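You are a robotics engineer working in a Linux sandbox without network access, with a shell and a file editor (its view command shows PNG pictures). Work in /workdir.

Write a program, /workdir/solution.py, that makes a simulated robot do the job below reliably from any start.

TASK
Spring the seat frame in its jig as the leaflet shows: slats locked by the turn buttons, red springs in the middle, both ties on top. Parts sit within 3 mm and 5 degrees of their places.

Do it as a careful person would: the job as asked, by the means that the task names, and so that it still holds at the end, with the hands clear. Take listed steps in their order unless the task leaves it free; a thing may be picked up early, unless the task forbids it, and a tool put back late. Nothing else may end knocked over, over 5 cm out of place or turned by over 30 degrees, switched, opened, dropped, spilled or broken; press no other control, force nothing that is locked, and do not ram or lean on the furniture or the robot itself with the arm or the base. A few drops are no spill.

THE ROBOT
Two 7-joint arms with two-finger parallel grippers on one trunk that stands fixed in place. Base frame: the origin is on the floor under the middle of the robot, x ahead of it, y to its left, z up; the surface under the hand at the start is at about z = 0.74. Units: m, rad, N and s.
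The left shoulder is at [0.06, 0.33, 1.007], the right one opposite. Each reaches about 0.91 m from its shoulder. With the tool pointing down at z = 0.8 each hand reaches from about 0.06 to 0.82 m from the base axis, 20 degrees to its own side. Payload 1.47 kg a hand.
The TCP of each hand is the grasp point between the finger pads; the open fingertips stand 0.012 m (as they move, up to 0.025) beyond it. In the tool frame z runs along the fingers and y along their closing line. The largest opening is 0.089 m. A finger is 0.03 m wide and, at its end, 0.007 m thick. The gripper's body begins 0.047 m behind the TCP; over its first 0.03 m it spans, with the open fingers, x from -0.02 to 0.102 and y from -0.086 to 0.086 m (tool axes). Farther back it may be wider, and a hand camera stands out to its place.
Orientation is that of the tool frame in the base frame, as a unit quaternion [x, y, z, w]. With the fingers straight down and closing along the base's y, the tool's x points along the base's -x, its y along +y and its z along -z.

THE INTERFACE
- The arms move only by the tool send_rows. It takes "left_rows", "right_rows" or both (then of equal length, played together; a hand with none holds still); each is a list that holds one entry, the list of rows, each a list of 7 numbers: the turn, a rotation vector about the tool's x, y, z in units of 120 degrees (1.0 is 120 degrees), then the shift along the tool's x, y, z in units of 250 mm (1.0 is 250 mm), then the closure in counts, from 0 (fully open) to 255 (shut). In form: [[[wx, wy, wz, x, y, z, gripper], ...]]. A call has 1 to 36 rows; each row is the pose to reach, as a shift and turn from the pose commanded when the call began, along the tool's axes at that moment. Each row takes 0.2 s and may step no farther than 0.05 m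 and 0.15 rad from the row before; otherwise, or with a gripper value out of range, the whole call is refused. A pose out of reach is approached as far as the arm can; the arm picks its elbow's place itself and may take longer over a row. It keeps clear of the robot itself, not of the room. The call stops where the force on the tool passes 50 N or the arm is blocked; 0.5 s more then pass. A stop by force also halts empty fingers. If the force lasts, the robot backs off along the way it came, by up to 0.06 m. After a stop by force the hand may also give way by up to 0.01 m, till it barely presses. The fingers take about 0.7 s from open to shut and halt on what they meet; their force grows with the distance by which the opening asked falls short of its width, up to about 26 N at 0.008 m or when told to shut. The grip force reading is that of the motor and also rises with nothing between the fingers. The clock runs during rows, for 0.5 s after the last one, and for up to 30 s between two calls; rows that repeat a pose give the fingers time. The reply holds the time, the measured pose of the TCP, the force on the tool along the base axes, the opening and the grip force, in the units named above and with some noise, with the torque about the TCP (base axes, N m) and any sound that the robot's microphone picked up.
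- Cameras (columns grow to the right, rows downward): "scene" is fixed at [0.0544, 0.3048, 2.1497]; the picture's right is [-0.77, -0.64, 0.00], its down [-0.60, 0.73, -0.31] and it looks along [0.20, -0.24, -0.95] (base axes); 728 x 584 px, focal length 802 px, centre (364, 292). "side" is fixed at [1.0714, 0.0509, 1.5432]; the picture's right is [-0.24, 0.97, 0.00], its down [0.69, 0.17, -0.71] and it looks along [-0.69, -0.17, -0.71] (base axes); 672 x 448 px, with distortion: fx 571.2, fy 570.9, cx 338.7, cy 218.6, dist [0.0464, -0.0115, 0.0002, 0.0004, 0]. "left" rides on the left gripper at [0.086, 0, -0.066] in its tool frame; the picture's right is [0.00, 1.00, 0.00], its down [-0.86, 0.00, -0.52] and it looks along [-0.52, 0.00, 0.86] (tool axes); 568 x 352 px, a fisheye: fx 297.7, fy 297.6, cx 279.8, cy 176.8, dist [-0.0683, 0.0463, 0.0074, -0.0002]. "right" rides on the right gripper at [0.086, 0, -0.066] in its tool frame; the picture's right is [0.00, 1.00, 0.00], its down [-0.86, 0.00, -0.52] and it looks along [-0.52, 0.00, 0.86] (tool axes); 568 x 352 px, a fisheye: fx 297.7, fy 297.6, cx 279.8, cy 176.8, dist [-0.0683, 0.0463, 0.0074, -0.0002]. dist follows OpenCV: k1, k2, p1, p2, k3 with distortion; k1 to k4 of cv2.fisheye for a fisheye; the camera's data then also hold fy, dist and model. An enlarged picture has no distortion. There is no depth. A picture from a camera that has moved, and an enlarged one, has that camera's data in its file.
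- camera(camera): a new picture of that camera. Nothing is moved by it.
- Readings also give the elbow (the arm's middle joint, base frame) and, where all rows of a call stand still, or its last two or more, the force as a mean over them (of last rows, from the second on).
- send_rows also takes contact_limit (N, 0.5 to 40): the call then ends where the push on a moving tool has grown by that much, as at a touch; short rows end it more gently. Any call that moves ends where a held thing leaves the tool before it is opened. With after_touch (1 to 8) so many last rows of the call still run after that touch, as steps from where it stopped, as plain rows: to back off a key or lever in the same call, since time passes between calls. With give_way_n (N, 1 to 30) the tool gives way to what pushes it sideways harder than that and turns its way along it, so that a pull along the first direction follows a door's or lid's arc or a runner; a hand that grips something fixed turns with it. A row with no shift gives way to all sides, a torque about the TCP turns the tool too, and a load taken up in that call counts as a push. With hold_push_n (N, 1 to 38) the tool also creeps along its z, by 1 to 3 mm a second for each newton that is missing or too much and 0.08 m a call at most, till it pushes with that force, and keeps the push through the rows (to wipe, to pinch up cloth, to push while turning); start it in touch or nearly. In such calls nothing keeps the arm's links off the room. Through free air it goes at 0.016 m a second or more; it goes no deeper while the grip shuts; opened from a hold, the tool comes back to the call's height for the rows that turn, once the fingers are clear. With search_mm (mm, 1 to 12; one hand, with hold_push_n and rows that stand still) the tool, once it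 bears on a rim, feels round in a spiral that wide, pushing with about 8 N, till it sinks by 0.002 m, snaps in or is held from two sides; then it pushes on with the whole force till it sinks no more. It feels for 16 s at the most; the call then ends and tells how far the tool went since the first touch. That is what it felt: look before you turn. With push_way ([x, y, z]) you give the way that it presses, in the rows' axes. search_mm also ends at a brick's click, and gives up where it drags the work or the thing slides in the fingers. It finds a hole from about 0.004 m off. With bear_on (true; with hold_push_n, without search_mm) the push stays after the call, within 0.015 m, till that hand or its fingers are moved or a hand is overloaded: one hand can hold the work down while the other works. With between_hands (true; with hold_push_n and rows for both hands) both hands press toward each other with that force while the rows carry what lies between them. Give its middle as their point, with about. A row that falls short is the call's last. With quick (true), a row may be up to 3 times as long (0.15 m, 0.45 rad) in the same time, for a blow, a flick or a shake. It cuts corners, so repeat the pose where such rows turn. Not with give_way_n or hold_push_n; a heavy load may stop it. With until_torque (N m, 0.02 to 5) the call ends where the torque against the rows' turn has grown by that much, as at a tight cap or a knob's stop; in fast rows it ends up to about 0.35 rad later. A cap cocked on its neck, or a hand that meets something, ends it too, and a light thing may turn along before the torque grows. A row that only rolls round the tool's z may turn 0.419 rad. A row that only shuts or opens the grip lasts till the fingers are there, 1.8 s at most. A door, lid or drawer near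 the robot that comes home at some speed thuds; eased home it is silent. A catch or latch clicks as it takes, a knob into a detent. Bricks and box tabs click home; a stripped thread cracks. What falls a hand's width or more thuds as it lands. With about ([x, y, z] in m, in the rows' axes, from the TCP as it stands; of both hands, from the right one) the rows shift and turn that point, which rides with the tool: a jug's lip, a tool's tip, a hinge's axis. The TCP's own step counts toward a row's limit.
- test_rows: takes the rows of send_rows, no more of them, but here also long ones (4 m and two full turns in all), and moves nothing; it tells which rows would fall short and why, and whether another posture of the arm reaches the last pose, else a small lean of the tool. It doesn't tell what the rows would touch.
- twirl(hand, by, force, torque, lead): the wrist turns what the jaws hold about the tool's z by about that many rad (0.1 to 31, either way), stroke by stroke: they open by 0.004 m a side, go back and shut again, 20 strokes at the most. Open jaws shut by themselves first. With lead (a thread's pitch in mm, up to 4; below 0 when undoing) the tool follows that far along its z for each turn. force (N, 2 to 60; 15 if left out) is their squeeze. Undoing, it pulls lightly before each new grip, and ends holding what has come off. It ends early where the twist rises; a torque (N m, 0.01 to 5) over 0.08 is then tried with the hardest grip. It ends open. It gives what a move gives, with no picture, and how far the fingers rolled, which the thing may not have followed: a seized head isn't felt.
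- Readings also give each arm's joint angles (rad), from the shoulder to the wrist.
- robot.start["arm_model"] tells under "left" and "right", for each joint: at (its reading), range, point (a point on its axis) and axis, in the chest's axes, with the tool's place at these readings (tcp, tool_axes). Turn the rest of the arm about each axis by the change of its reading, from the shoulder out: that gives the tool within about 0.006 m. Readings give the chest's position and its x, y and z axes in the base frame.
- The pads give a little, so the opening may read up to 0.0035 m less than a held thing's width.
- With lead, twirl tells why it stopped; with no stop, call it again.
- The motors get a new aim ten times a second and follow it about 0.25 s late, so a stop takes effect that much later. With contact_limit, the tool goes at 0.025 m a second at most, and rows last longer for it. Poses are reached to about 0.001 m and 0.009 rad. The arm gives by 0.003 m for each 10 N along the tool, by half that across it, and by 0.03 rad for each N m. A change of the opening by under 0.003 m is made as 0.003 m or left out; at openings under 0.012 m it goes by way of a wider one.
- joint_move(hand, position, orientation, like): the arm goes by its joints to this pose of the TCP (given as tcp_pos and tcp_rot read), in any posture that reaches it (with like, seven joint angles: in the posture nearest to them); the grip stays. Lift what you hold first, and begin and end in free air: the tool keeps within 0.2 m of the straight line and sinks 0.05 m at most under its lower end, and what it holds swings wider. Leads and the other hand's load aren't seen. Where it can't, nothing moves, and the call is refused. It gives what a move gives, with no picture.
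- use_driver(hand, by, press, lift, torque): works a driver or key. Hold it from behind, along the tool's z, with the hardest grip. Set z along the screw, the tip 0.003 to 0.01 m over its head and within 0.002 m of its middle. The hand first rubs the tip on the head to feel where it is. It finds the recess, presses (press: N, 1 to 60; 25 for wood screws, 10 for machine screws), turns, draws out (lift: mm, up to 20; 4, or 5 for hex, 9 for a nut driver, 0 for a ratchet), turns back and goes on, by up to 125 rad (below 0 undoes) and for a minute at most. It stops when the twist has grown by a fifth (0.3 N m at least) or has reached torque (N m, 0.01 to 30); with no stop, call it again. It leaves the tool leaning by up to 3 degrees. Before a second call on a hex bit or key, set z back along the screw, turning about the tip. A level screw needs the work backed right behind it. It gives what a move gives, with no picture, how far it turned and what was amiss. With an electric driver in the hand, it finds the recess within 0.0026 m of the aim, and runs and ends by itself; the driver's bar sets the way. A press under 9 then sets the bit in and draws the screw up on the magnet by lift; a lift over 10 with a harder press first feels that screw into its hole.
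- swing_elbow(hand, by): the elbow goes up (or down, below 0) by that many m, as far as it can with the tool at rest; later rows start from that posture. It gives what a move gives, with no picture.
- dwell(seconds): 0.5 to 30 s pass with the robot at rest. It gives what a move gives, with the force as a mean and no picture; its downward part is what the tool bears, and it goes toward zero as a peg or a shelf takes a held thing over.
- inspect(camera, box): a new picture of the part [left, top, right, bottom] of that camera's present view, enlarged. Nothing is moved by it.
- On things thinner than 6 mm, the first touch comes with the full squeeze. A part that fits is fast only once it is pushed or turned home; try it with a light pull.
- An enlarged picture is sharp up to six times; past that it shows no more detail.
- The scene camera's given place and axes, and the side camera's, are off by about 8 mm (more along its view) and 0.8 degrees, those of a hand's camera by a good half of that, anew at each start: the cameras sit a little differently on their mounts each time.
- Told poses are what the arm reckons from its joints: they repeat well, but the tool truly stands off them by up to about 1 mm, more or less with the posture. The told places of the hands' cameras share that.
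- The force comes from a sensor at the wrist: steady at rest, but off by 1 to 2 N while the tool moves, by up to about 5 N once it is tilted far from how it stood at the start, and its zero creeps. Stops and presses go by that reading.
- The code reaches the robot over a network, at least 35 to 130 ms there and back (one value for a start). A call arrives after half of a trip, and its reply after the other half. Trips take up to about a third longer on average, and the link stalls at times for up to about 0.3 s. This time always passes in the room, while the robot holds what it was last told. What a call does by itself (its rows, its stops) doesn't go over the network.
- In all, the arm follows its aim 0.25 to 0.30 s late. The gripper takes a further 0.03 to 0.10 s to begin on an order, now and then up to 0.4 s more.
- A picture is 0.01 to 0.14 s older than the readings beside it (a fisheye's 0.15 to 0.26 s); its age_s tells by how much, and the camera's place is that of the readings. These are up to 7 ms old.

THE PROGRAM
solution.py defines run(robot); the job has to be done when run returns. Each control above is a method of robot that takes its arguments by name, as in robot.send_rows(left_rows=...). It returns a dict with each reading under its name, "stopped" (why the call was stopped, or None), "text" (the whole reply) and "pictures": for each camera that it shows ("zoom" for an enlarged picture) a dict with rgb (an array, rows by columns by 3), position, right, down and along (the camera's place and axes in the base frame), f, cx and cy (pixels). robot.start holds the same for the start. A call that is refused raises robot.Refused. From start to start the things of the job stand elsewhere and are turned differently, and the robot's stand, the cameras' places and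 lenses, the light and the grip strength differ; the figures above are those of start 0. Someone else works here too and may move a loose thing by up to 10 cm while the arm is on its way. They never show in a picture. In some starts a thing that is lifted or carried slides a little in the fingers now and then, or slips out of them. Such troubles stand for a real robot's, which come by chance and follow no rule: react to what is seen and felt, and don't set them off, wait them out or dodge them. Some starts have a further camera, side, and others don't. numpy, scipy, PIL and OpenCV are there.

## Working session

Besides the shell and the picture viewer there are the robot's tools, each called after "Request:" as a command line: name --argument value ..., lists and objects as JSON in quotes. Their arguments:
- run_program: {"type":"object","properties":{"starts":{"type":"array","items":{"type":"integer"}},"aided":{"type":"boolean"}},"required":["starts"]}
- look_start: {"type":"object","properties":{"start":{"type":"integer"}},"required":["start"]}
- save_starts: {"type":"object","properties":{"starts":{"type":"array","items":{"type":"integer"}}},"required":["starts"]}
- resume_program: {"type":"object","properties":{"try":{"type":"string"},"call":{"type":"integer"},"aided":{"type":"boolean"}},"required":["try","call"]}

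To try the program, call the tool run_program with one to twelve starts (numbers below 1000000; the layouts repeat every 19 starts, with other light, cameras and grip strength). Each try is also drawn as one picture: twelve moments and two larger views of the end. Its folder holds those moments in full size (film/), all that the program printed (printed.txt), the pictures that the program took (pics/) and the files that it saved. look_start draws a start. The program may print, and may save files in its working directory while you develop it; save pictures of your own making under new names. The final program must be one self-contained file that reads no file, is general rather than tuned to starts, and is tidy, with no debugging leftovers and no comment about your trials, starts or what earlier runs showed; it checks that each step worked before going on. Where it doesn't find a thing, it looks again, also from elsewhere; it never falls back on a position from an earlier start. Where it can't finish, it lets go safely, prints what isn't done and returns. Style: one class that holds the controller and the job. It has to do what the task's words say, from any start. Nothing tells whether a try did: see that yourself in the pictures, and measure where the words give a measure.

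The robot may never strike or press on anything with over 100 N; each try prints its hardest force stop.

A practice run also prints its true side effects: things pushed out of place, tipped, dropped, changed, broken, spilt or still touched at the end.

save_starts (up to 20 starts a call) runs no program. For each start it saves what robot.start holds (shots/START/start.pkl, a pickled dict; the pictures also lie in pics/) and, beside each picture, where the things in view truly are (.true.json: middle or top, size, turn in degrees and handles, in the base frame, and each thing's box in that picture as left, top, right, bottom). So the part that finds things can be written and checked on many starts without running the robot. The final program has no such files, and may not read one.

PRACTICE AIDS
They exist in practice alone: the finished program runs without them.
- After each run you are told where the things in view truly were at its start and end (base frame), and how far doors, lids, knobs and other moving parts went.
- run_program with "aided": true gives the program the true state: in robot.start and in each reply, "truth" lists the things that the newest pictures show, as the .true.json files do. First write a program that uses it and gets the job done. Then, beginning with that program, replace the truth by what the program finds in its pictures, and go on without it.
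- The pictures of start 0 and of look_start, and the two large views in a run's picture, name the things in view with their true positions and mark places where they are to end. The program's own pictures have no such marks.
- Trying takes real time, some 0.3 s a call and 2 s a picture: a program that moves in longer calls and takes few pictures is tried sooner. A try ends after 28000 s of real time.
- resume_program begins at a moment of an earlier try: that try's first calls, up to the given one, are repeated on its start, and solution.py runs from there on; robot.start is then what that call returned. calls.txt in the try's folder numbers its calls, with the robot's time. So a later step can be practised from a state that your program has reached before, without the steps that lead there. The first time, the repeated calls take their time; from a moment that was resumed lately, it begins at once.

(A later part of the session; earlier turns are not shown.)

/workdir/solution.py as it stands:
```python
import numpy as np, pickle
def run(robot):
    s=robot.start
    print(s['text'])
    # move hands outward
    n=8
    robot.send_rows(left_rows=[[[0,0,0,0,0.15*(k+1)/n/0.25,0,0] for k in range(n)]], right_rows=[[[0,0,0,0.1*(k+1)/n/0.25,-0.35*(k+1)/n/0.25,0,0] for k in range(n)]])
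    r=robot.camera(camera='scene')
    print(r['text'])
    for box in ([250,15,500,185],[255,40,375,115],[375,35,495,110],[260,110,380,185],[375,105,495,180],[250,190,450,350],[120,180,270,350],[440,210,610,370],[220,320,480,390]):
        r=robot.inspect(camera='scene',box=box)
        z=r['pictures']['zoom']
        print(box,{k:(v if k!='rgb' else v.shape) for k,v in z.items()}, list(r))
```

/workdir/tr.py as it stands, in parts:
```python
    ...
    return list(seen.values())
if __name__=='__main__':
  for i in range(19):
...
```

Request:
run_program --starts '[1]' --aided true

```text
start 1: the program ran to its end; ended at 4 s after 11 calls; force stops 0; side effects: none; picture: runs/003_start1/film.png
truly, at the start (base frame, m): steel spring slat middle [0.445, 0.135, 0.766], turned 0.0 degrees; steel spring slat middle [0.445, -0.095, 0.766], turned 0.0 degrees; steel spring slat middle [0.61, -0.205, 0.766], turned -90.0 degrees; steel spring slat middle [0.61, -0.285, 0.766], turned -90.0 degrees; blue coil spring middle [0.505, 0.245, 0.789], turned -90.0 degrees; blue coil spring middle [0.547, 0.33, 0.789], turned -50.0 degrees; red coil spring middle [0.465, 0.33, 0.789], turned -10.0 degrees; red coil spring middle [0.578, 0.245, 0.789], turned 30.0 degrees; red coil spring middle [0.651, 0.245, 0.789], turned 70.0 degrees; red coil spring middle [0.711, 0.33, 0.789], turned 110.0 degrees; blue coil spring middle [0.629, 0.33, 0.789], turned 150.0 degrees; blue coil spring middle [0.724, 0.245, 0.789], turned -170.0 degrees; spring tie middle [0.6, 0.416, 0.763], turned 0.0 degrees; spring tie middle [0.611, -0.394, 0.763], turned -10.0 degrees; front right turn button middle [0.524, -0.042, 0.791], turned to 0.0 degrees (shut 0.0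, open 90.0); front left turn button middle [0.524, 0.082, 0.791], turned to 0.0 degrees (shut 0.0, open 90.0)
truly, at the end (base frame, m): steel spring slat middle [0.445, 0.135, 0.766], turned 0.0 degrees; steel spring slat middle [0.445, -0.095, 0.766], turned 0.0 degrees; steel spring slat middle [0.61, -0.205, 0.766], turned -90.0 degrees; steel spring slat middle [0.61, -0.285, 0.766], turned -90.0 degrees; blue coil spring middle [0.505, 0.245, 0.789], turned -90.0 degrees; blue coil spring middle [0.547, 0.33, 0.789], turned -50.0 degrees; red coil spring middle [0.465, 0.33, 0.789], turned -10.0 degrees; red coil spring middle [0.578, 0.245, 0.789], turned 30.0 degrees; red coil spring middle [0.651, 0.245, 0.789], turned 70.0 degrees; red coil spring middle [0.711, 0.33, 0.789], turned 110.0 degrees; blue coil spring middle [0.629, 0.33, 0.789], turned 150.0 degrees; blue coil spring middle [0.724, 0.245, 0.789], turned -170.0 degrees; spring tie middle [0.6, 0.416, 0.763], turned 0.0 degrees; spring tie middle [0.611, -0.394, 0.763], turned -10.0 degrees
truly, parts that move: front right turn button turns from 0 (shut) to 90 (open) degrees: 0 at the start, 0 to 0 on the way, 0 at the end; front left turn button turns from 0 (shut) to 90 (open) degrees: 0 at the start, 0 to 0 on the way, 0 at the end
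57,  0.    ]), 'down': array([-0.9465, -0.088 , -0.3106]), 'along': array([ 0.3092,  0.0288, -0.9506]), 'f': 4867.1, 'cx': -66.7, 'cy': 1623.6, 'age_s': 0.094, 'rgb': (584, 728, 3)} ['stopped', 'text', '6.07 times; it has an f, cx and cy of its own', 'truth', 'pictures']
[260, 110, 380, 185] {'position': array([ 0.1042, -0.0383,  2.1772]), 'right': array([ 0.0926, -0.9957,  0.    ]), 'down': array([-0.9465, -0.088 , -0.3106]), 'along': array([ 0.3092,  0.0288, -0.9506]), 'f': 4867.1, 'cx': 630.9, 'cy': 1168.6, 'age_s': 0.097, 'rgb': (584, 728, 3)} ['stopped', 'text', '6.07 times; it has an f, cx and cy of its own', 'truth', 'pictures']
[375, 105, 495, 180] {'position': array([ 0.1042, -0.0383,  2.1772]), 'right': array([ 0.0926, -0.9957,  0.    ]), 'down': array([-0.9465, -0.088 , -0.3106]), 'along': array([ 0.3092,  0.0288, -0.9506]), 'f': 4867.1, 'cx': -66.7, 'cy': 1199.0, 'age_s': 0.08, 'rgb': (584, 728, 3)} ['stopped', 'text', '6.07 times; it has an f, cx and cy of its own', 'truth', 'pictures']
[250, 190, 450, 350] {'position': array([ 0.1042, -0.0383,  2.1772]), 'right': array([ 0.0926, -0.9957,  0.    ]), 'down': array([-0.9465, -0.088 , -0.3106]), 'along': array([ 0.3092,  0.0288, -0.9506]), 'f': 2920.2, 'cx': 415.0, 'cy': 372.1, 'age_s': 0.073, 'rgb': (584, 728, 3)} ['stopped', 'text', '3.64 times; it has an f, cx and cy of its own', 'truth', 'pictures']
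[120, 180, 270, 350] {'position': array([ 0.1042, -0.0383,  2.1772]), 'right': array([ 0.0926, -0.9957,  0.    ]), 'down': array([-0.9465, -0.088 , -0.3106]), 'along': array([ 0.3092,  0.0288, -0.9506]), 'f': 2756.0, 'cx': 944.6, 'cy': 384.8, 'age_s': 0.056, 'rgb': (584, 728, 3)} ['stopped', 'text', '3.44 times; it has an f, cx and cy of its own', 'truth', 'pictures']
[440, 210, 610, 370] {'position': array([ 0.1042, -0.0383,  2.1772]), 'right': array([ 0.0926, -0.9957,  0.    ]), 'down': array([-0.9465, -0.088 , -0.3106]), 'along': array([ 0.3092,  0.0288, -0.9506]), 'f': 2928.3, 'cx': -223.7, 'cy': 299.3, 'age_s': 0.049, 'rgb': (584, 728, 3)} ['stopped', 'text', '3.65 times; it has an f, cx and cy of its own', 'truth', 'pictures']
[220, 320, 480, 390] {'position': array([ 0.1042, -0.0383,  2.1772]), 'right': array([ 0.0926, -0.9957,  0.    ]), 'down': array([-0.9465, -0.088 , -0.3106]), 'along': array([ 0.3092,  0.0288, -0.9506]), 'f': 2246.3, 'cx': 403.2, 'cy': 115.6, 'age_s': 0.042, 'rgb': (584, 728, 3)} ['stopped', 'text', '2.80 times; it has an f, cx and cy of its own', 'truth', 'pictures']
```

```bash
cd /workdir; ls runs/003_start1/pics; cat > mont.py <<'E'
import sys,cv2,numpy as np
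def mont(files,out,cols=2,scale=1,label=True):
    ims=[cv2.imread(f) if isinstance(f,str) else f for f in files]
    h=max(i.shape[0] for i in ims); w=max(i.shape[1] for i in ims)
    o=[]
    for f,i in zip(files,ims):
        c=np.zeros((h,w,3),np.uint8); c[:i.shape[0],:i.shape[1]]=i
        if scale!=1: c=cv2.resize(c,None,fx=scale,fy=scale,interpolation=cv2.INTER_AREA if scale<1 else cv2.INTER_CUBIC)
        if label and isinstance(f,str): cv2.putText(c,f.split('/')[-1][:-4],(4,14),0,0.45,(0,255,255),1)
        o.append(c)
    while len(o)%cols: o.append(o[0]*0)
    cv2.imwrite(out,np.vstack([np.hstack(o[k:k+cols]) for k in range(0,len(o),cols)]))
if __name__=='__main__':
    mont(sys.argv[4:],sys.argv[1],int(sys.argv[2]),float(sys.argv[3]))
E
python3 mont.py v/a.png 2 1 runs/003_start1/pics/00[4567]_zoom.png;python3 mont.py v/b.png 2 1 runs/003_start1/pics/00[89]_zoom.png runs/003_start1/pics/01[01]_zoom.png
```

```text
000_left.json
000_left.png
000_right.json
000_right.png
000_scene.json
000_scene.png
000_side.json
000_side.png
002_scene.json
002_scene.png
003_zoom.json
003_zoom.png
004_zoom.json
004_zoom.png
005_zoom.json
005_zoom.png
006_zoom.json
006_zoom.png
007_zoom.json
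007_zoom.png
008_zoom.json
008_zoom.png
009_zoom.json
009_zoom.png
010_zoom.json
010_zoom.png
011_zoom.json
011_zoom.png
```

View /workdir/v/a.png

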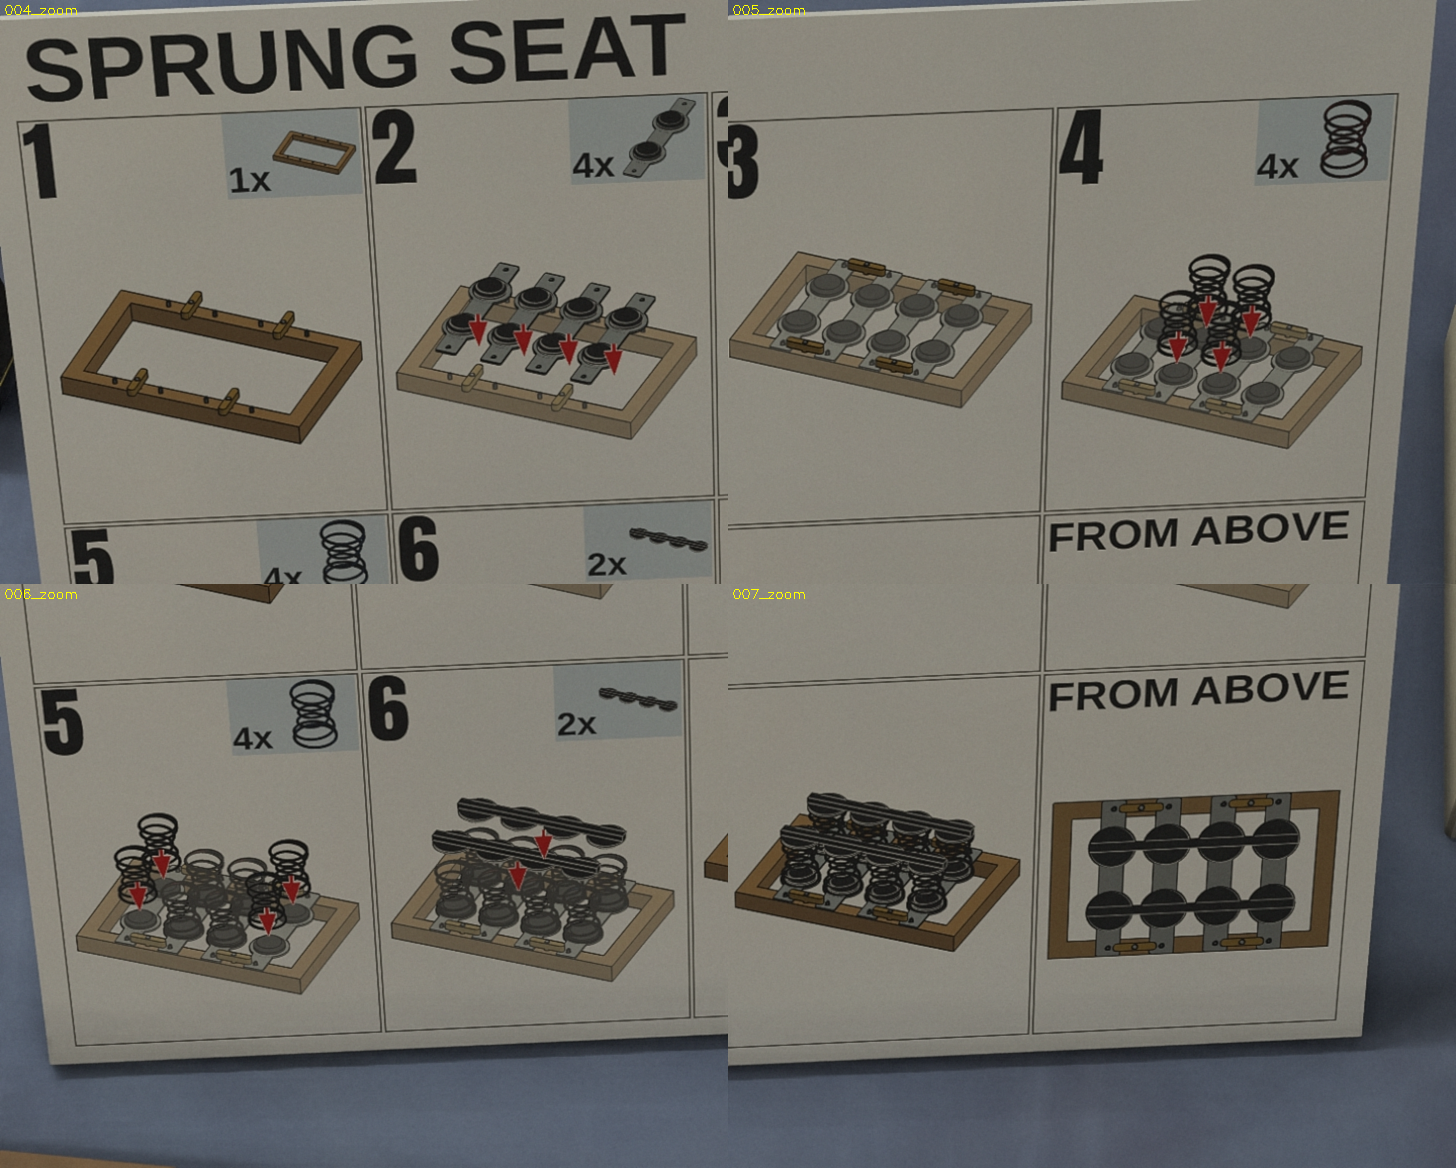

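View /workdir/v/b.png

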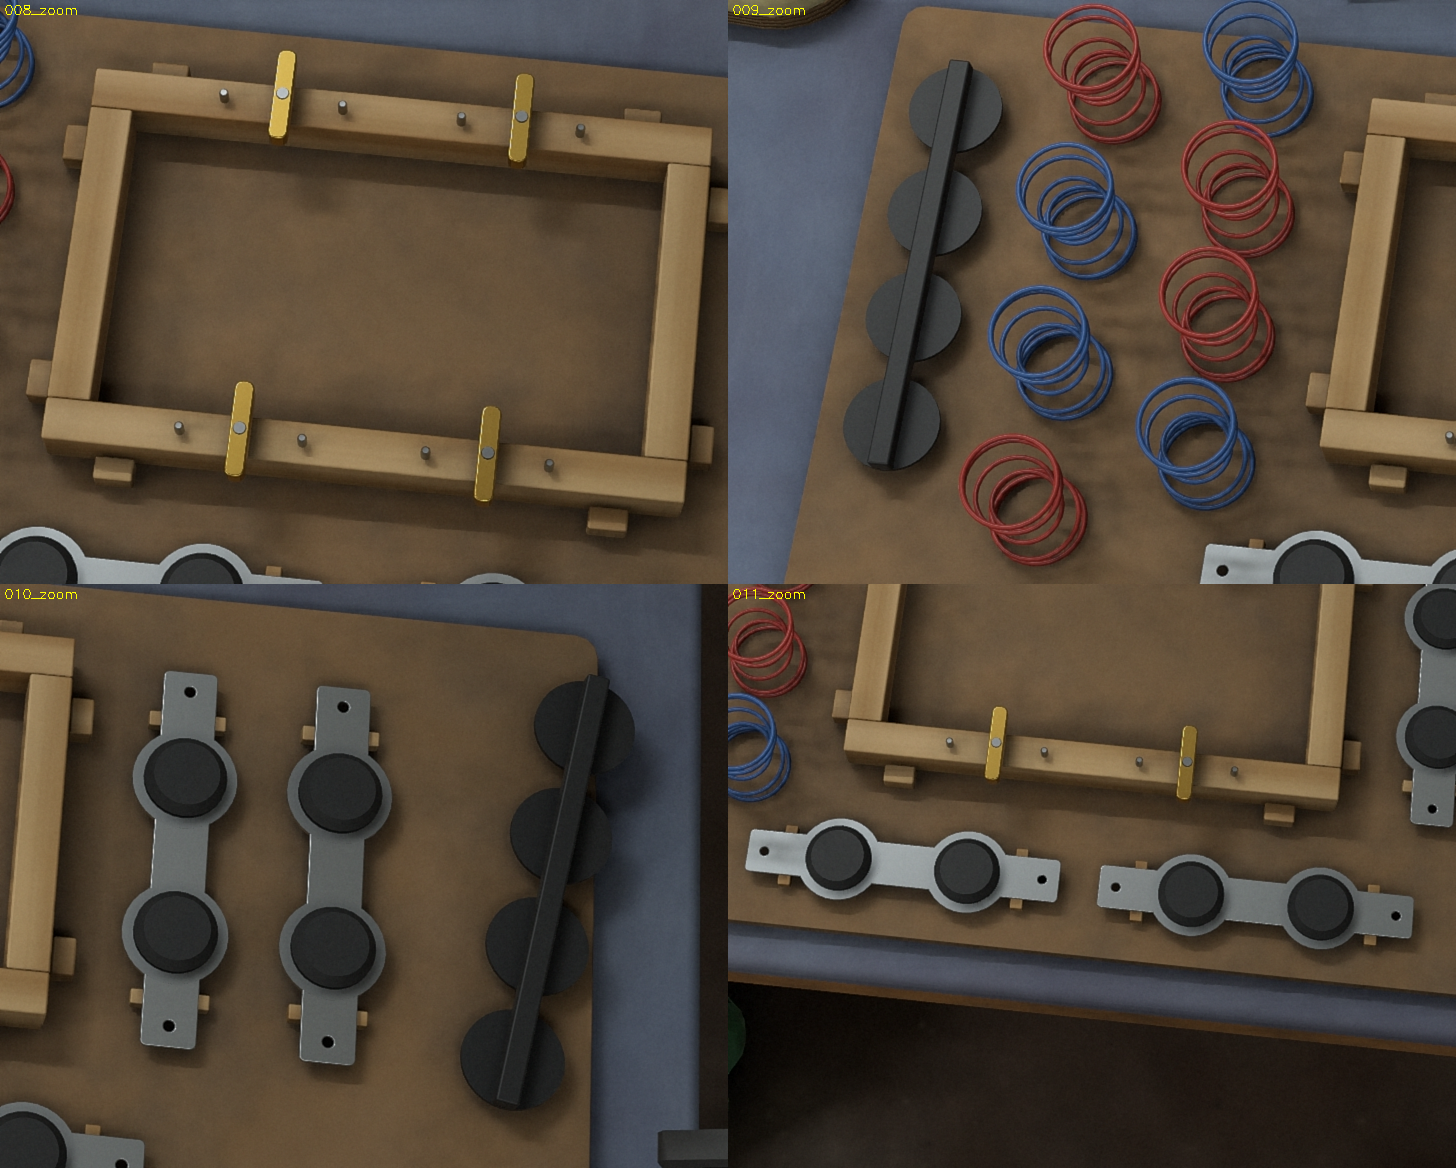

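Request:
look_start --start 7

```text
t: 0.0
left_tcp_pos: [0.3621, 0.1497, 1.0957]
left_tcp_rot: [0.0, 1.0, 0.0, 0.0]
left_contact_force: [0.0, 0.0, -0.1]
left_moment: [-0.01, 0.0, 0.0]
left_grip_width: 0.0888
left_finger_force: 0.0
left_joint angles: [1.07, -0.469, -0.401, 2.077, -0.178, 1.503, -2.421]
left_elbow: [0.0349, 0.4179, 1.29]
right_tcp_pos: [0.4122, -0.2105, 1.0593]
right_tcp_rot: [0.0, 1.0, 0.0, 0.001]
right_contact_force: [0.0, 0.0, 0.0]
right_moment: [0.0, 0.0, 0.0]
right_grip_width: 0.0888
right_finger_force: 0.0
right_joint angles: [1.384, -0.586, -0.801, 2.117, -0.412, 1.466, -2.423]
right_elbow: [0.073, -0.4659, 1.271]
chest position: [-0.0, -0.0001, 1.007]
chest axes: [[1.0, -0.0002, 0.0], [0.0002, 1.0, 0.0], [0.0, 0.0, 1.0]]
pictures: runs/004_start7/pics/000_scene.png, runs/004_start7/pics/000_right.png, runs/004_start7/pics/000_left.png, runs/004_start7/pics/000_side.png
```

View /workdir/runs/003_start1/film.png

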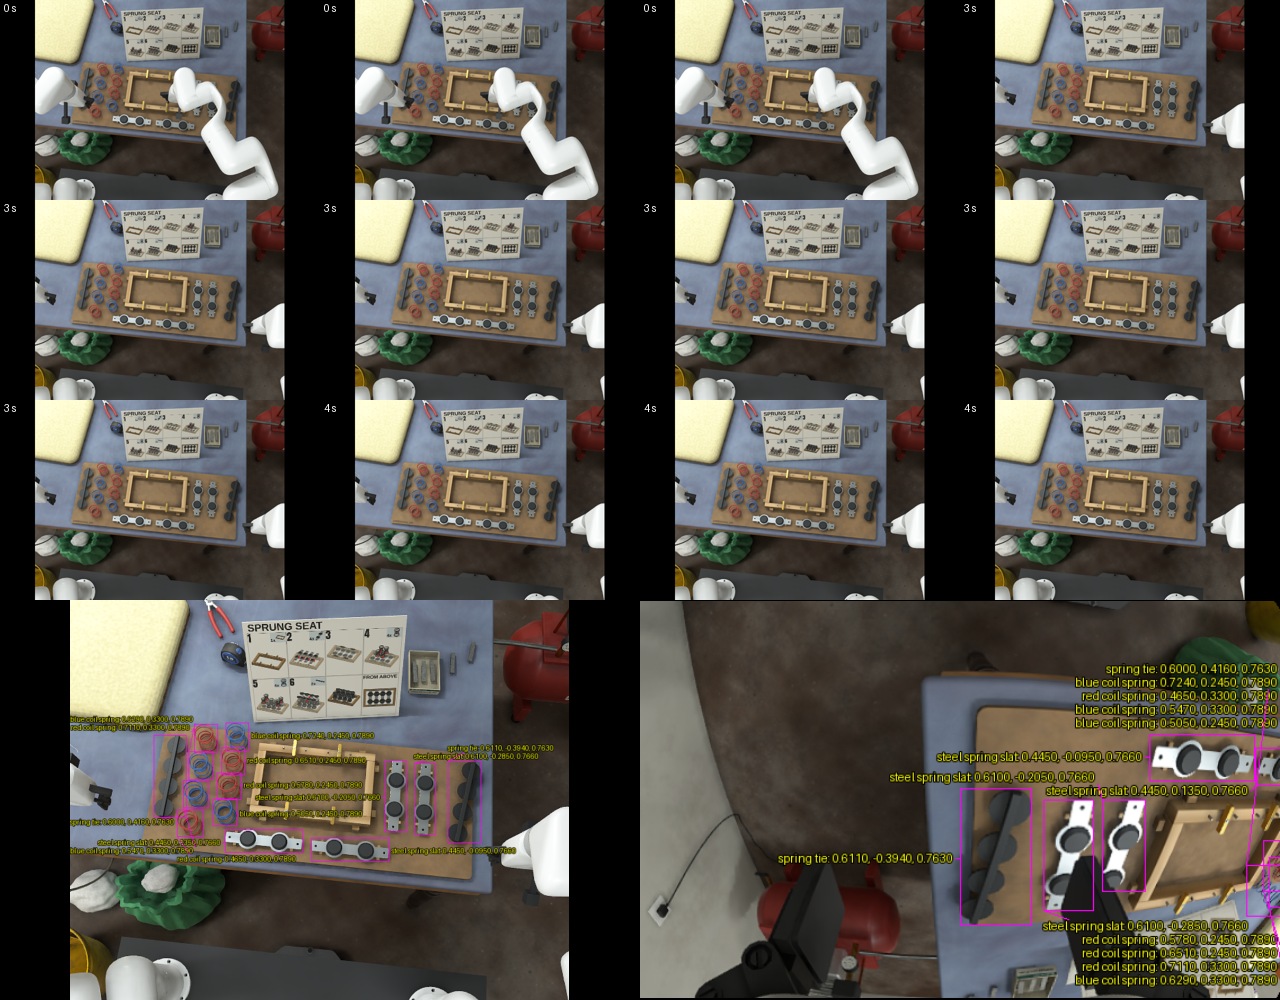

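```bash
cd /workdir; mkdir -p dev; cat > dev/base.py <<'E'
import numpy as np, pickle, cv2
from scipy.spatial.transform import Rotation as Rot
DOWN=np.diag([-1.,1,-1])
def rz(a): return Rot.from_rotvec([0,0,a]).as_matrix()
def down(yaw=0,pitch=0,roll=0): return rz(np.radians(yaw))@DOWN@Rot.from_rotvec([0,np.radians(pitch),0]).as_matrix()@Rot.from_rotvec([np.radians(roll),0,0]).as_matrix()
class B:
    def __init__(s,robot):
        s.r=robot; s.last=robot.start; s.grip={'left':0,'right':0}; s.pics=[]
        s.cmd={h:s.pose(h) for h in s.grip}
    def pose(s,h): return np.array(s.last[h+'_tcp_pos']),Rot.from_quat(s.last[h+'_tcp_rot']).as_matrix()
    def go(s,h,p=None,R=None,g=None,step=0.04,hold=0,quiet=False,**kw):
        p0,R0=s.cmd[h]
        p=p0 if p is None else np.array(p,float); R=R0 if R is None else R
        if g is not None: s.grip[h]=g
        d=R0.T@(p-p0); w=Rot.from_matrix(R0.T@R).as_rotvec()
        n=int(max(1,np.ceil(np.linalg.norm(d)/step),np.ceil(np.linalg.norm(w)/0.13)))
        rows=[[*(w*k/n/np.radians(120)),*(d*k/n/.25),s.grip[h]] for k in list(range(1,n+1))+[n]*hold]
        r=s.r.send_rows(**{h+'_rows':[[list(map(float,x)) for x in rows]]},**kw); s.last=r
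        pm,Rm=s.pose(h)
        s.cmd[h]=(p,R) if not r['stopped'] else (pm,Rm)
        if not quiet: print(h,'t',r['t'],'p',pm,'err mm',np.round((pm-p)*1e3,1),'mrad',np.round(Rot.from_matrix(Rm@R.T).as_rotvec()*1e3,1),'F',r[h+'_contact_force'],'M',r[h+'_moment'],'w',r[h+'_grip_width'],r[h+'_finger_force'],r['stopped'],list(r.get('pictures',{})))
        return r
    def shot(s,c,box=None,tag=''):
        r=s.r.camera(camera=c) if box is None else s.r.inspect(camera=c,box=box)
        p=r['pictures'][c if box is None else 'zoom']; p['cam']=c; p['tag']=tag; p['box']=box
        p['reading']={k:v for k,v in s.last.items() if k not in('pictures','arm_model')}; p['truth']=r.get('truth')
        s.pics.append(p); return p
    def save(s): pickle.dump(s.pics,open('shots.pkl','wb'))
E
cat > dev/e1.py <<'E'
def run(robot):
    b=B(robot)
    b.go('left',[0.35,0.5,1.05])
    r=b.go('right',[0.62,-0.205,0.92],down(0)); print(r['text'])
    p=b.shot('right'); p=b.shot('right',[0,0,568,352]); print({k:v for k,v in p.items() if k not in('rgb','reading','truth')})
    p=b.shot('right',[142,88,426,264]); print({k:v for k,v in p.items() if k not in('rgb','reading','truth')})
    p=b.shot('right',[0,0,284,176]); print({k:v for k,v in p.items() if k not in('rgb','reading','truth')})
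    b.go('right',[0.62,-0.205,0.84]); b.shot('right',[0,0,568,352]); b.shot('right',[142,88,426,264])
    b.go('right',[0.62,-0.205,0.92])
    b.go('right',[0.60,0.02,0.92]); b.shot('right',[0,0,568,352]);
    b.go('right',[0.55,0.02,0.85]); b.shot('right',[0,0,568,352]);b.shot('right',[142,88,426,264])
    # finger extension
    for g in (0,60,100,140,170,200,230,255):
        b.go('right',[0.615,0.02,0.79],g=g,hold=3)
        b.go('right',[0.615,0.02,0.755],contact_limit=3,step=0.002)
        r=b.r.dwell(seconds=0.5); print(g,r['right_tcp_pos'],r['right_contact_force'],r['right_grip_width'])
    b.go('right',[0.615,0.02,0.95],g=0)
    b.go('right',[0.61,-0.30,0.88],down(-90)); b.shot('right',[0,0,568,352]);b.shot('right',[142,88,426,264])
    b.go('right',[0.61,-0.38,0.84],down(-90,-30)); b.shot('right',[0,0,568,352]);b.shot('right',[142,88,426,264])
    b.go('right',[0.5,-0.38,1.0],down(0))
    b.go('left',[0.50,0.33,0.95]);b.shot('left',[0,0,568,352]);b.shot('left',[142,88,426,264])
    b.go('left',[0.465,0.33,0.87]);b.shot('left',[0,0,568,352]);b.shot('left',[142,88,426,264])
    b.save()
E
cat dev/base.py dev/e1.py > solution.py
```

```text
(no output)
```

Request:
run_program --starts '[1]'

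```text
start 1: the program ran to its end; ended at 68 s after 53 calls; force stops 0; side effects: none; picture: runs/005_start1/film.png
truly, at the start (base frame, m): steel spring slat middle [0.445, 0.135, 0.766], turned 0.0 degrees; steel spring slat middle [0.445, -0.095, 0.766], turned 0.0 degrees; steel spring slat middle [0.61, -0.205, 0.766], turned -90.0 degrees; steel spring slat middle [0.61, -0.285, 0.766], turned -90.0 degrees; blue coil spring middle [0.505, 0.245, 0.789], turned -90.0 degrees; blue coil spring middle [0.547, 0.33, 0.789], turned -50.0 degrees; red coil spring middle [0.465, 0.33, 0.789], turned -10.0 degrees; red coil spring middle [0.578, 0.245, 0.789], turned 30.0 degrees; red coil spring middle [0.651, 0.245, 0.789], turned 70.0 degrees; red coil spring middle [0.711, 0.33, 0.789], turned 110.0 degrees; blue coil spring middle [0.629, 0.33, 0.789], turned 150.0 degrees; blue coil spring middle [0.724, 0.245, 0.789], turned -170.0 degrees; spring tie middle [0.6, 0.416, 0.763], turned 0.0 degrees; spring tie middle [0.611, -0.394, 0.763], turned -10.0 degrees; front right turn button middle [0.524, -0.042, 0.791], turned to 0.0 degrees (shut 0.0, open 90.0); front left turn button middle [0.524, 0.082, 0.791], turned to 0.0 degrees (shut 0.0, open 90.0)
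truly, at the end (base frame, m): steel spring slat middle [0.445, 0.135, 0.766], turned 0.0 degrees; steel spring slat middle [0.445, -0.095, 0.766], turned 0.0 degrees; steel spring slat middle [0.61, -0.205, 0.766], turned -90.0 degrees; steel spring slat middle [0.61, -0.285, 0.766], turned -90.0 degrees; blue coil spring middle [0.505, 0.245, 0.789], turned -90.0 degrees; blue coil spring middle [0.547, 0.33, 0.789], turned -50.0 degrees; red coil spring middle [0.465, 0.33, 0.789], turned -10.0 degrees; red coil spring middle [0.578, 0.245, 0.789], turned 30.0 degrees; red coil spring middle [0.651, 0.245, 0.789], turned 70.0 degrees; red coil spring middle [0.711, 0.33, 0.789], turned 110.0 degrees; blue coil spring middle [0.629, 0.33, 0.789], turned 150.0 degrees; blue coil spring middle [0.724, 0.245, 0.789], turned -170.0 degrees; spring tie middle [0.6, 0.416, 0.763], turned 0.0 degrees; spring tie middle [0.611, -0.394, 0.763], turned -10.0 degrees; front left turn button middle [0.524, 0.082, 0.791], turned to 0.0 degrees (shut 0.0, open 90.0); springing jig middle [0.58, 0.02, 0.753], turned -90.0 degrees
truly, parts that move: front right turn button turns from 0 (shut) to 90 (open) degrees: 0 at the start, 0 to 0 on the way, 0 at the end; front left turn button turns from 0 (shut) to 90 (open) degrees: 0 at the start, 0 to 0 on the way, 0 at the end; back right turn button turns from 0 (shut) to 90 (open) degrees: 0 at the start, 0 to 0 on the way, 0 at the end; back left turn button turns from 0 (shut) to 90 (open) degrees: 0 at the start, 0 to 0 on the way, 0 at the end
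he tool changed by as much as was asked; the commanded pose now lies on the row's line, as far along as the tool got []
170 [0.6151, 0.0199, 0.7765] [0.0, -0.2, 0.0] 0.03
right t 40.8 p [0.6146 0.0194 0.7898] err mm [-0.4 -0.6 -0.2] mrad [ 0. -2.  0.] F [-0.2, -0.1, -0.1] M [0.02, -0.03, 0.0] w 0.0188 0.0 None []
right t 43.3 p [0.6153 0.0201 0.7767] err mm [ 0.3  0.1 21.7] mrad [0. 0. 0.] F [-0.3, -0.1, 0.6] M [0.03, -0.03, 0.0] w 0.0188 0.0 stopped in row 9 (right hand): the force on the tool changed by as much as was asked; the commanded pose now lies on the row's line, as far along as the tool got []
200 [0.6153, 0.02, 0.7768] [0.0, -0.2, 0.0] 0.0188
right t 45.7 p [0.6143 0.0198 0.7902] err mm [-0.7 -0.2  0.2] mrad [ 0. -2.  0.] F [-0.1, 0.2, 0.0] M [-0.02, -0.01, 0.0] w 0.008 0.1 None []
right t 48.1 p [0.6149 0.02   0.7765] err mm [-0.1  0.  21.5] mrad [0. 0. 0.] F [-0.3, -0.1, 0.4] M [0.0, -0.01, 0.01] w 0.008 0.1 stopped in row 9 (right hand): the force on the tool changed by as much as was asked; the commanded pose now lies on the row's line, as far along as the tool got []
230 [0.615, 0.0201, 0.7765] [-0.2, 0.0, -0.1] 0.008
right t 50.5 p [0.6144 0.0197 0.7906] err mm [-0.6 -0.3  0.6] mrad [ 0. -2.  0.] F [0.0, 0.0, -0.1] M [0.01, 0.0, 0.0] w 0.0 22.5 None []
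right t 53.0 p [0.6149 0.0199 0.776 ] err mm [-0.1 -0.1 21. ] mrad [0. 0. 0.] F [-0.2, -0.3, 0.7] M [0.02, 0.0, 0.0] w 0.0 22.0 stopped in row 9 (right hand): the force on the tool changed by as much as was asked; the commanded pose now lies on the row's line, as far along as the tool got []
255 [0.615, 0.02, 0.7761] [0.1, -0.2, -0.1] 0.0
right t 55.8 p [0.614  0.0196 0.9503] err mm [-1.  -0.4  0.3] mrad [ 2. -4. -2.] F [0.1, -0.1, 0.1] M [0.02, 0.01, -0.01] w 0.0888 0.1 None []
right t 58.9 p [ 0.6097 -0.3003  0.8798] err mm [-0.3 -0.3 -0.2] mrad [ 1.4 -1.4  1.4] F [-0.3, 0.1, -0.1] M [0.01, -0.04, -0.01] w 0.0888 0.0 None []
right t 60.8 p [ 0.6103 -0.3801  0.8396] err mm [ 0.3 -0.1 -0.4] mrad [ 0.  -5.5  1.5] F [-0.2, 0.2, -0.1] M [-0.02, -0.02, 0.0] w 0.0888 0.0 None []
right t 64.4 p [ 0.4997 -0.3807  0.9993] err mm [-0.3 -0.7 -0.7] mrad [ 2. -4.  4.] F [0.0, -0.1, -0.4] M [0.02, 0.0, 0.0] w 0.0888 0.0 None []
left t 66.3 p [0.4995 0.3291 0.9493] err mm [-0.5 -0.9 -0.7] mrad [2. 4. 0.] F [-0.3, -0.1, -0.5] M [0.02, -0.05, 0.0] w 0.0888 0.0 None []
left t 67.6 p [0.4648 0.3296 0.8697] err mm [-0.2 -0.4 -0.3] mrad [0. 0. 0.] F [-0.1, -0.1, -0.1] M [0.02, -0.02, 0.0] w 0.0888 0.0 None []
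```

```bash
cd /workdir; cut -c1-420 runs/005_start1/printed.txt | head -60; ls runs/005_start1 runs/005_start1/pics; python3 mont.py v/a.png 3 1 $(ls runs/005_start1/pics/*.png | grep -v 000_)
```

```text
left t 1.8 p [0.3494 0.4998 1.0496] err mm [-0.6 -0.2 -0.4] mrad [-2.  0.  0.] F [0.0, 0.1, -0.1] M [0.0, -0.01, 0.01] w 0.0888 0.1 None []
right t 4.1 p [ 0.6198 -0.204   0.9213] err mm [-0.2  1.   1.3] mrad [0. 0. 0.] F [-0.1, 0.0, 0.1] M [0.01, -0.02, 0.0] w 0.0888 0.1 None []
t: 4.1
left_tcp_pos: [0.3497, 0.4997, 1.0495]
left_tcp_rot: [0.001, 1.0, 0.001, 0.0]
left_contact_force: [-0.3, 0.1, -0.2]
left_moment: [-0.03, -0.04, -0.01]
left_grip_width: 0.0888
left_finger_force: 0.1
left_joint angles: [1.049, -1.196, -0.859, 2.176, -0.829, 1.868, -2.803]
left_elbow: [-0.0349, 0.5751, 1.1461]
right_tcp_pos: [0.6198, -0.204, 0.9213]
right_tcp_rot: [0.0, 1.0, 0.0, 0.0]
right_contact_force: [-0.1, 0.0, 0.1]
right_moment: [0.01, -0.02, 0.0]
right_grip_width: 0.0888
right_finger_force: 0.1
right_joint angles: [0.089, 0.389, 0.157, 1.67, -0.066, 1.087, -2.876]
right_elbow: [0.218, -0.3081, 1.2581]
right joints allow a turn about the tool's z of: [6.283, -0.175]
chest position: [0.0, 0.0001, 1.007]
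chest axes: [[1.0, 0.0, 0.0], [0.0, 1.0, 0.0], [0.0, 0.0, 1.0]]
{'position': array([ 0.5329, -0.2026,  0.987 ]), 'right': array([ 1.7e-03,  1.0e+00, -6.0e-04]), 'down': array([ 0.8565, -0.0012,  0.5161]), 'along': array([ 0.5161, -0.0014, -0.8565]), 'f': 132.4, 'cx': 283.8, 'cy': 283.8, 'age_s': 0.224, 'cam': 'right', 'tag': '', 'box': [0, 0, 568, 352]}
{'position': array([ 0.533 , -0.2026,  0.987 ]), 'right': array([ 1.7e-03,  1.0e+00, -6.0e-04]), 'down': array([ 0.8566, -0.0012,  0.516 ]), 'along': array([ 0.516 , -0.0015, -0.8566]), 'f': 519.8, 'cx': 273.6, 'cy': 285.5, 'age_s': 0.24, 'cam': 'right', 'tag': '', 'box': [142, 88, 426, 264]}
{'position': array([ 0.5329, -0.2026,  0.987 ]), 'right': array([ 1.8e-03,  1.0e+00, -6.0e-04]), 'down': array([ 0.8566, -0.0012,  0.5159]), 'along': array([ 0.5159, -0.0015, -0.8566]), 'f': 328.8, 'cx': 562.4, 'cy': 462.1, 'age_s': 0.223, 'cam': 'right', 'tag': '', 'box': [0, 0, 284, 176]}
right t 5.7 p [ 0.6191 -0.2037  0.8409] err mm [-0.9  1.3  0.9] mrad [ 0.  2. -2.] F [-0.3, -0.1, 0.0] M [0.01, -0.04, 0.0] w 0.0888 0.1 None []
right t 7.7 p [ 0.6197 -0.2047  0.9195] err mm [-0.3  0.3 -0.5] mrad [ 0.  2. -2.] F [-0.3, 0.1, 0.0] M [-0.01, -0.04, 0.01] w 0.0888 0.2 None []
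right t 10.3 p [0.5999 0.0202 0.9206] err mm [-0.1  0.2  0.6] mrad [ 0.  0. -2.] F [-0.2, 0.0, -0.1] M [0.01, -0.03, 0.0] w 0.0888 0.1 None []
right t 12.3 p [0.55   0.0204 0.8503] err mm [0.  0.4 0.3] mrad [0. 0. 0.] F [0.0, 0.1, -0.2] M [-0.01, 0.0, 0.0] w 0.0888 0.2 None []
right t 14.2 p [0.6148 0.0204 0.7904] err mm [-0.2  0.4  0.4] mrad [0. 0. 0.] F [-0.1, 0.0, -0.1] M [0.0, -0.02, 0.0] w 0.0888 0.0 None []
right t 17.9 p [0.615  0.0208 0.7639] err mm [0.  0.8 8.9] mrad [-2.  0.  0.] F [0.1, 0.2, 0.3] M [-0.03, -0.01, 0.0] w 0.0888 0.3 stopped in row 16 (right hand): the force on the tool changed by as much as was asked; the commanded pose now lies on the row's line, as far along as the tool got []
0 [0.6149, 0.0207, 0.7639] [-0.1, 0.2, 0.1] 0.0888
right t 20.3 p [0.6144 0.0193 0.7897] err mm [-0.6 -0.7 -0.3] mrad [0. 0. 0.] F [-0.2, -0.1, 0.0] M [0.01, -0.04, 0.0] w 0.068 0.1 None []
right t 23.4 p [0.6145 0.02   0.7708] err mm [-0.5  0.  15.8] mrad [0. 0. 0.] F [-0.3, 0.2, 0.5] M [0.0, -0.06, -0.01] w 0.068 0.3 stopped in row 13 (right hand): the force on the tool changed by as much as was asked; the commanded pose now lies on the row's line, as far along as the tool got []
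60 [0.6145, 0.0188, 0.7707] [-0.1, 0.0, 0.1] 0.068
right t 25.8 p [0.6155 0.019  0.7897] err mm [ 0.5 -1.  -0.3] mrad [ 0. -0. -2.] F [-0.2, -0.1, 0.1] M [0.02, -0.03, 0.0] w 0.054 0.0 None []
right t 28.5 p [0.6157 0.0199 0.7739] err mm [ 0.7 -0.1 18.9] mrad [-0.  2. -0.] F [-0.1, -0.1, 0.5] M [0.02, -0.03, 0.01] w 0.054 0.2 stopped in row 11 (right hand): the force on the tool changed by as much as was asked; the commanded pose now lies on the row's line, as far along as the tool got []
100 [0.6157, 0.0199, 0.7739] [-0.2, -0.2, 0.1] 0.054
right t 31.0 p [0.6144 0.0193 0.7898] err mm [-0.6 -0.7 -0.2] mrad [-0. -0. -2.] F [-0.1, -0.2, -0.3] M [0.04, 0.0, -0.01] w 0.04 0.0 None []
right t 33.5 p [0.6149 0.0198 0.7758] err mm [-0.1 -0.2 20.8] mrad [0. 0. 0.] F [-0.4, -0.2, 0.5] M [0.03, -0.06, -0.01] w 0.04 0.1 stopped in row 10 (right hand): the force on the tool changed by as much as was asked; the commanded pose now lies on the row's line, as far along as the tool got []
140 [0.6149, 0.0198, 0.7758] [-0.4, -0.2, 0.1] 0.04
right t 35.9 p [0.6143 0.0193 0.7895] err mm [-0.7 -0.7 -0.5] mrad [-0. -2. -2.] F [-0.2, -0.1, -0.3] M [0.02, -0.04, 0.0] w 0.03 0.2 None []
right t 38.4 p [0.615  0.02   0.7765] err mm [ 0.   0.  21.5] mrad [0. 0. 0.] F [-0.2, -0.1, 0.4] M [0.03, -0.02, 0.0] w 0.03 0.1 stopped in row 10 (right hand): the force on the tool changed by as much as was asked; the commanded pose now lies on the row's line, as far along as the tool got []
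170 [0.6151, 0.0199, 0.7765] [0.0, -0.2, 0.0] 0.03
right t 40.8 p [0.6146 0.0194 0.7898] err mm [-0.4 -0.6 -0.2] mrad [ 0. -2.  0.] F [-0.2, -0.1, -0.1] M [0.02, -0.03, 0.0] w 0.0188 0.0 None []
right t 43.3 p [0.6153 0.0201 0.7767] err mm [ 0.3  0.1 21.7] mrad [0. 0. 0.] F [-0.3, -0.1, 0.6] M [0.03, -0.03, 0.0] w 0.0188 0.0 stopped in row 9 (right hand): the force on the tool changed by as much as was asked; the commanded pose now lies on the row's line, as far along as the tool got []
200 [0.6153, 0.02, 0.7768] [0.0, -0.2, 0.0] 0.0188
right t 45.7 p [0.6143 0.0198 0.7902] err mm [-0.7 -0.2  0.2] mrad [ 0. -2.  0.] F [-0.1, 0.2, 0.0] M [-0.02, -0.01, 0.0] w 0.008 0.1 None []
right t 48.1 p [0.6149 0.02   0.7765] err mm [-0.1  0.  21.5] mrad [0. 0. 0.] F [-0.3, -0.1, 0.4] M [0.0, -0.01, 0.01] w 0.008 0.1 stopped in row 9 (right hand): the force on the tool changed by as much as was asked; the commanded pose now lies on the row's line, as far along as the tool got []
230 [0.615, 0.0201, 0.7765] [-0.2, 0.0, -0.1] 0.008
right t 50.5 p [0.6144 0.0197 0.7906] err mm [-0.6 -0.3  0.6] mrad [ 0. -2.  0.] F [0.0, 0.0, -0.1] M [0.01, 0.0, 0.0] w 0.0 22.5 None []
right t 53.0 p [0.6149 0.0199 0.776 ] err mm [-0.1 -0.1 21. ] mrad [0. 0. 0.] F [-0.2, -0.3, 0.7] M [0.02, 0.0, 0.0] w 0.0 22.0 stopped in row 9 (right hand): the force on the tool changed by as much as was asked; the commanded pose now lies on the row's line, as far along as the tool got []
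255 [0.615, 0.02, 0.7761] [0.1, -0.2, -0.1] 0.0
right t 55.8 p [0.614  0.0196 0.9503] err mm [-1.  -0.4  0.3] mrad [ 2. -4. -2.] F [0.1, -0.1, 0.1] M [0.02, 0.01, -0.01] w 0.0888 0.1 None []
right t 58.9 p [ 0.6097 -0.3003  0.8798] err mm [-0.3 -0.3 -0.2] mrad [ 1.4 -1.4  1.4] F [-0.3, 0.1, -0.1] M [0.01, -0.04, -0.01] w 0.0888 0.0 None []
right t 60.8 p [ 0.6103 -0.3801  0.8396] err mm [ 0.3 -0.1 -0.4] mrad [ 0.  -5.5  1.5] F [-0.2, 0.2, -0.1] M [-0.02, -0.02, 0.0] w 0.0888 0.0 None []
right t 64.4 p [ 0.4997 -0.3807  0.9993] err mm [-0.3 -0.7 -0.7] mrad [ 2. -4.  4.] F [0.0, -0.1, -0.4] M [0.02, 0.0, 0.0] w 0.0888 0.0 None []
left t 66.3 p [0.4995 0.3291 0.9493] err mm [-0.5 -0.9 -0.7] mrad [2. 4. 0.] F [-0.3, -0.1, -0.5] M [0.02, -0.05, 0.0] w 0.0888 0.0 None []
left t 67.6 p [0.4648 0.3296 0.8697] err mm [-0.2 -0.4 -0.3] mrad [0. 0. 0.] F [-0.1, -0.1, -0.1] M [0.02, -0.02, 0.0] w 0.0888 0.0 None []
runs/005_start1:
calls.txt
film
film.png
pics
printed.txt
shots.pkl
solution.py

runs/005_start1/pics:
000_left.json
000_left.png
000_right.json
000_right.png
000_scene.json
000_scene.png
000_side.json
000_side.png
003_right.json
003_right.png
004_zoom.json
004_zoom.png
005_zoom.json
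005_zoom.png
006_zoom.json
006_zoom.png
009_zoom.json
009_zoom.png
010_zoom.json
010_zoom.png
013_zoom.json
013_zoom.png
016_zoom.json
016_zoom.png
017_zoom.json
017_zoom.png
051_zoom.json
051_zoom.png
052_zoom.json
052_zoom.png
055_zoom.json
055_zoom.png
056_zoom.json
056_zoom.png
060_zoom.json
060_zoom.png
061_zoom.json
061_zoom.png
063_zoom.json
063_zoom.png
064_zoom.json
064_zoom.png
```

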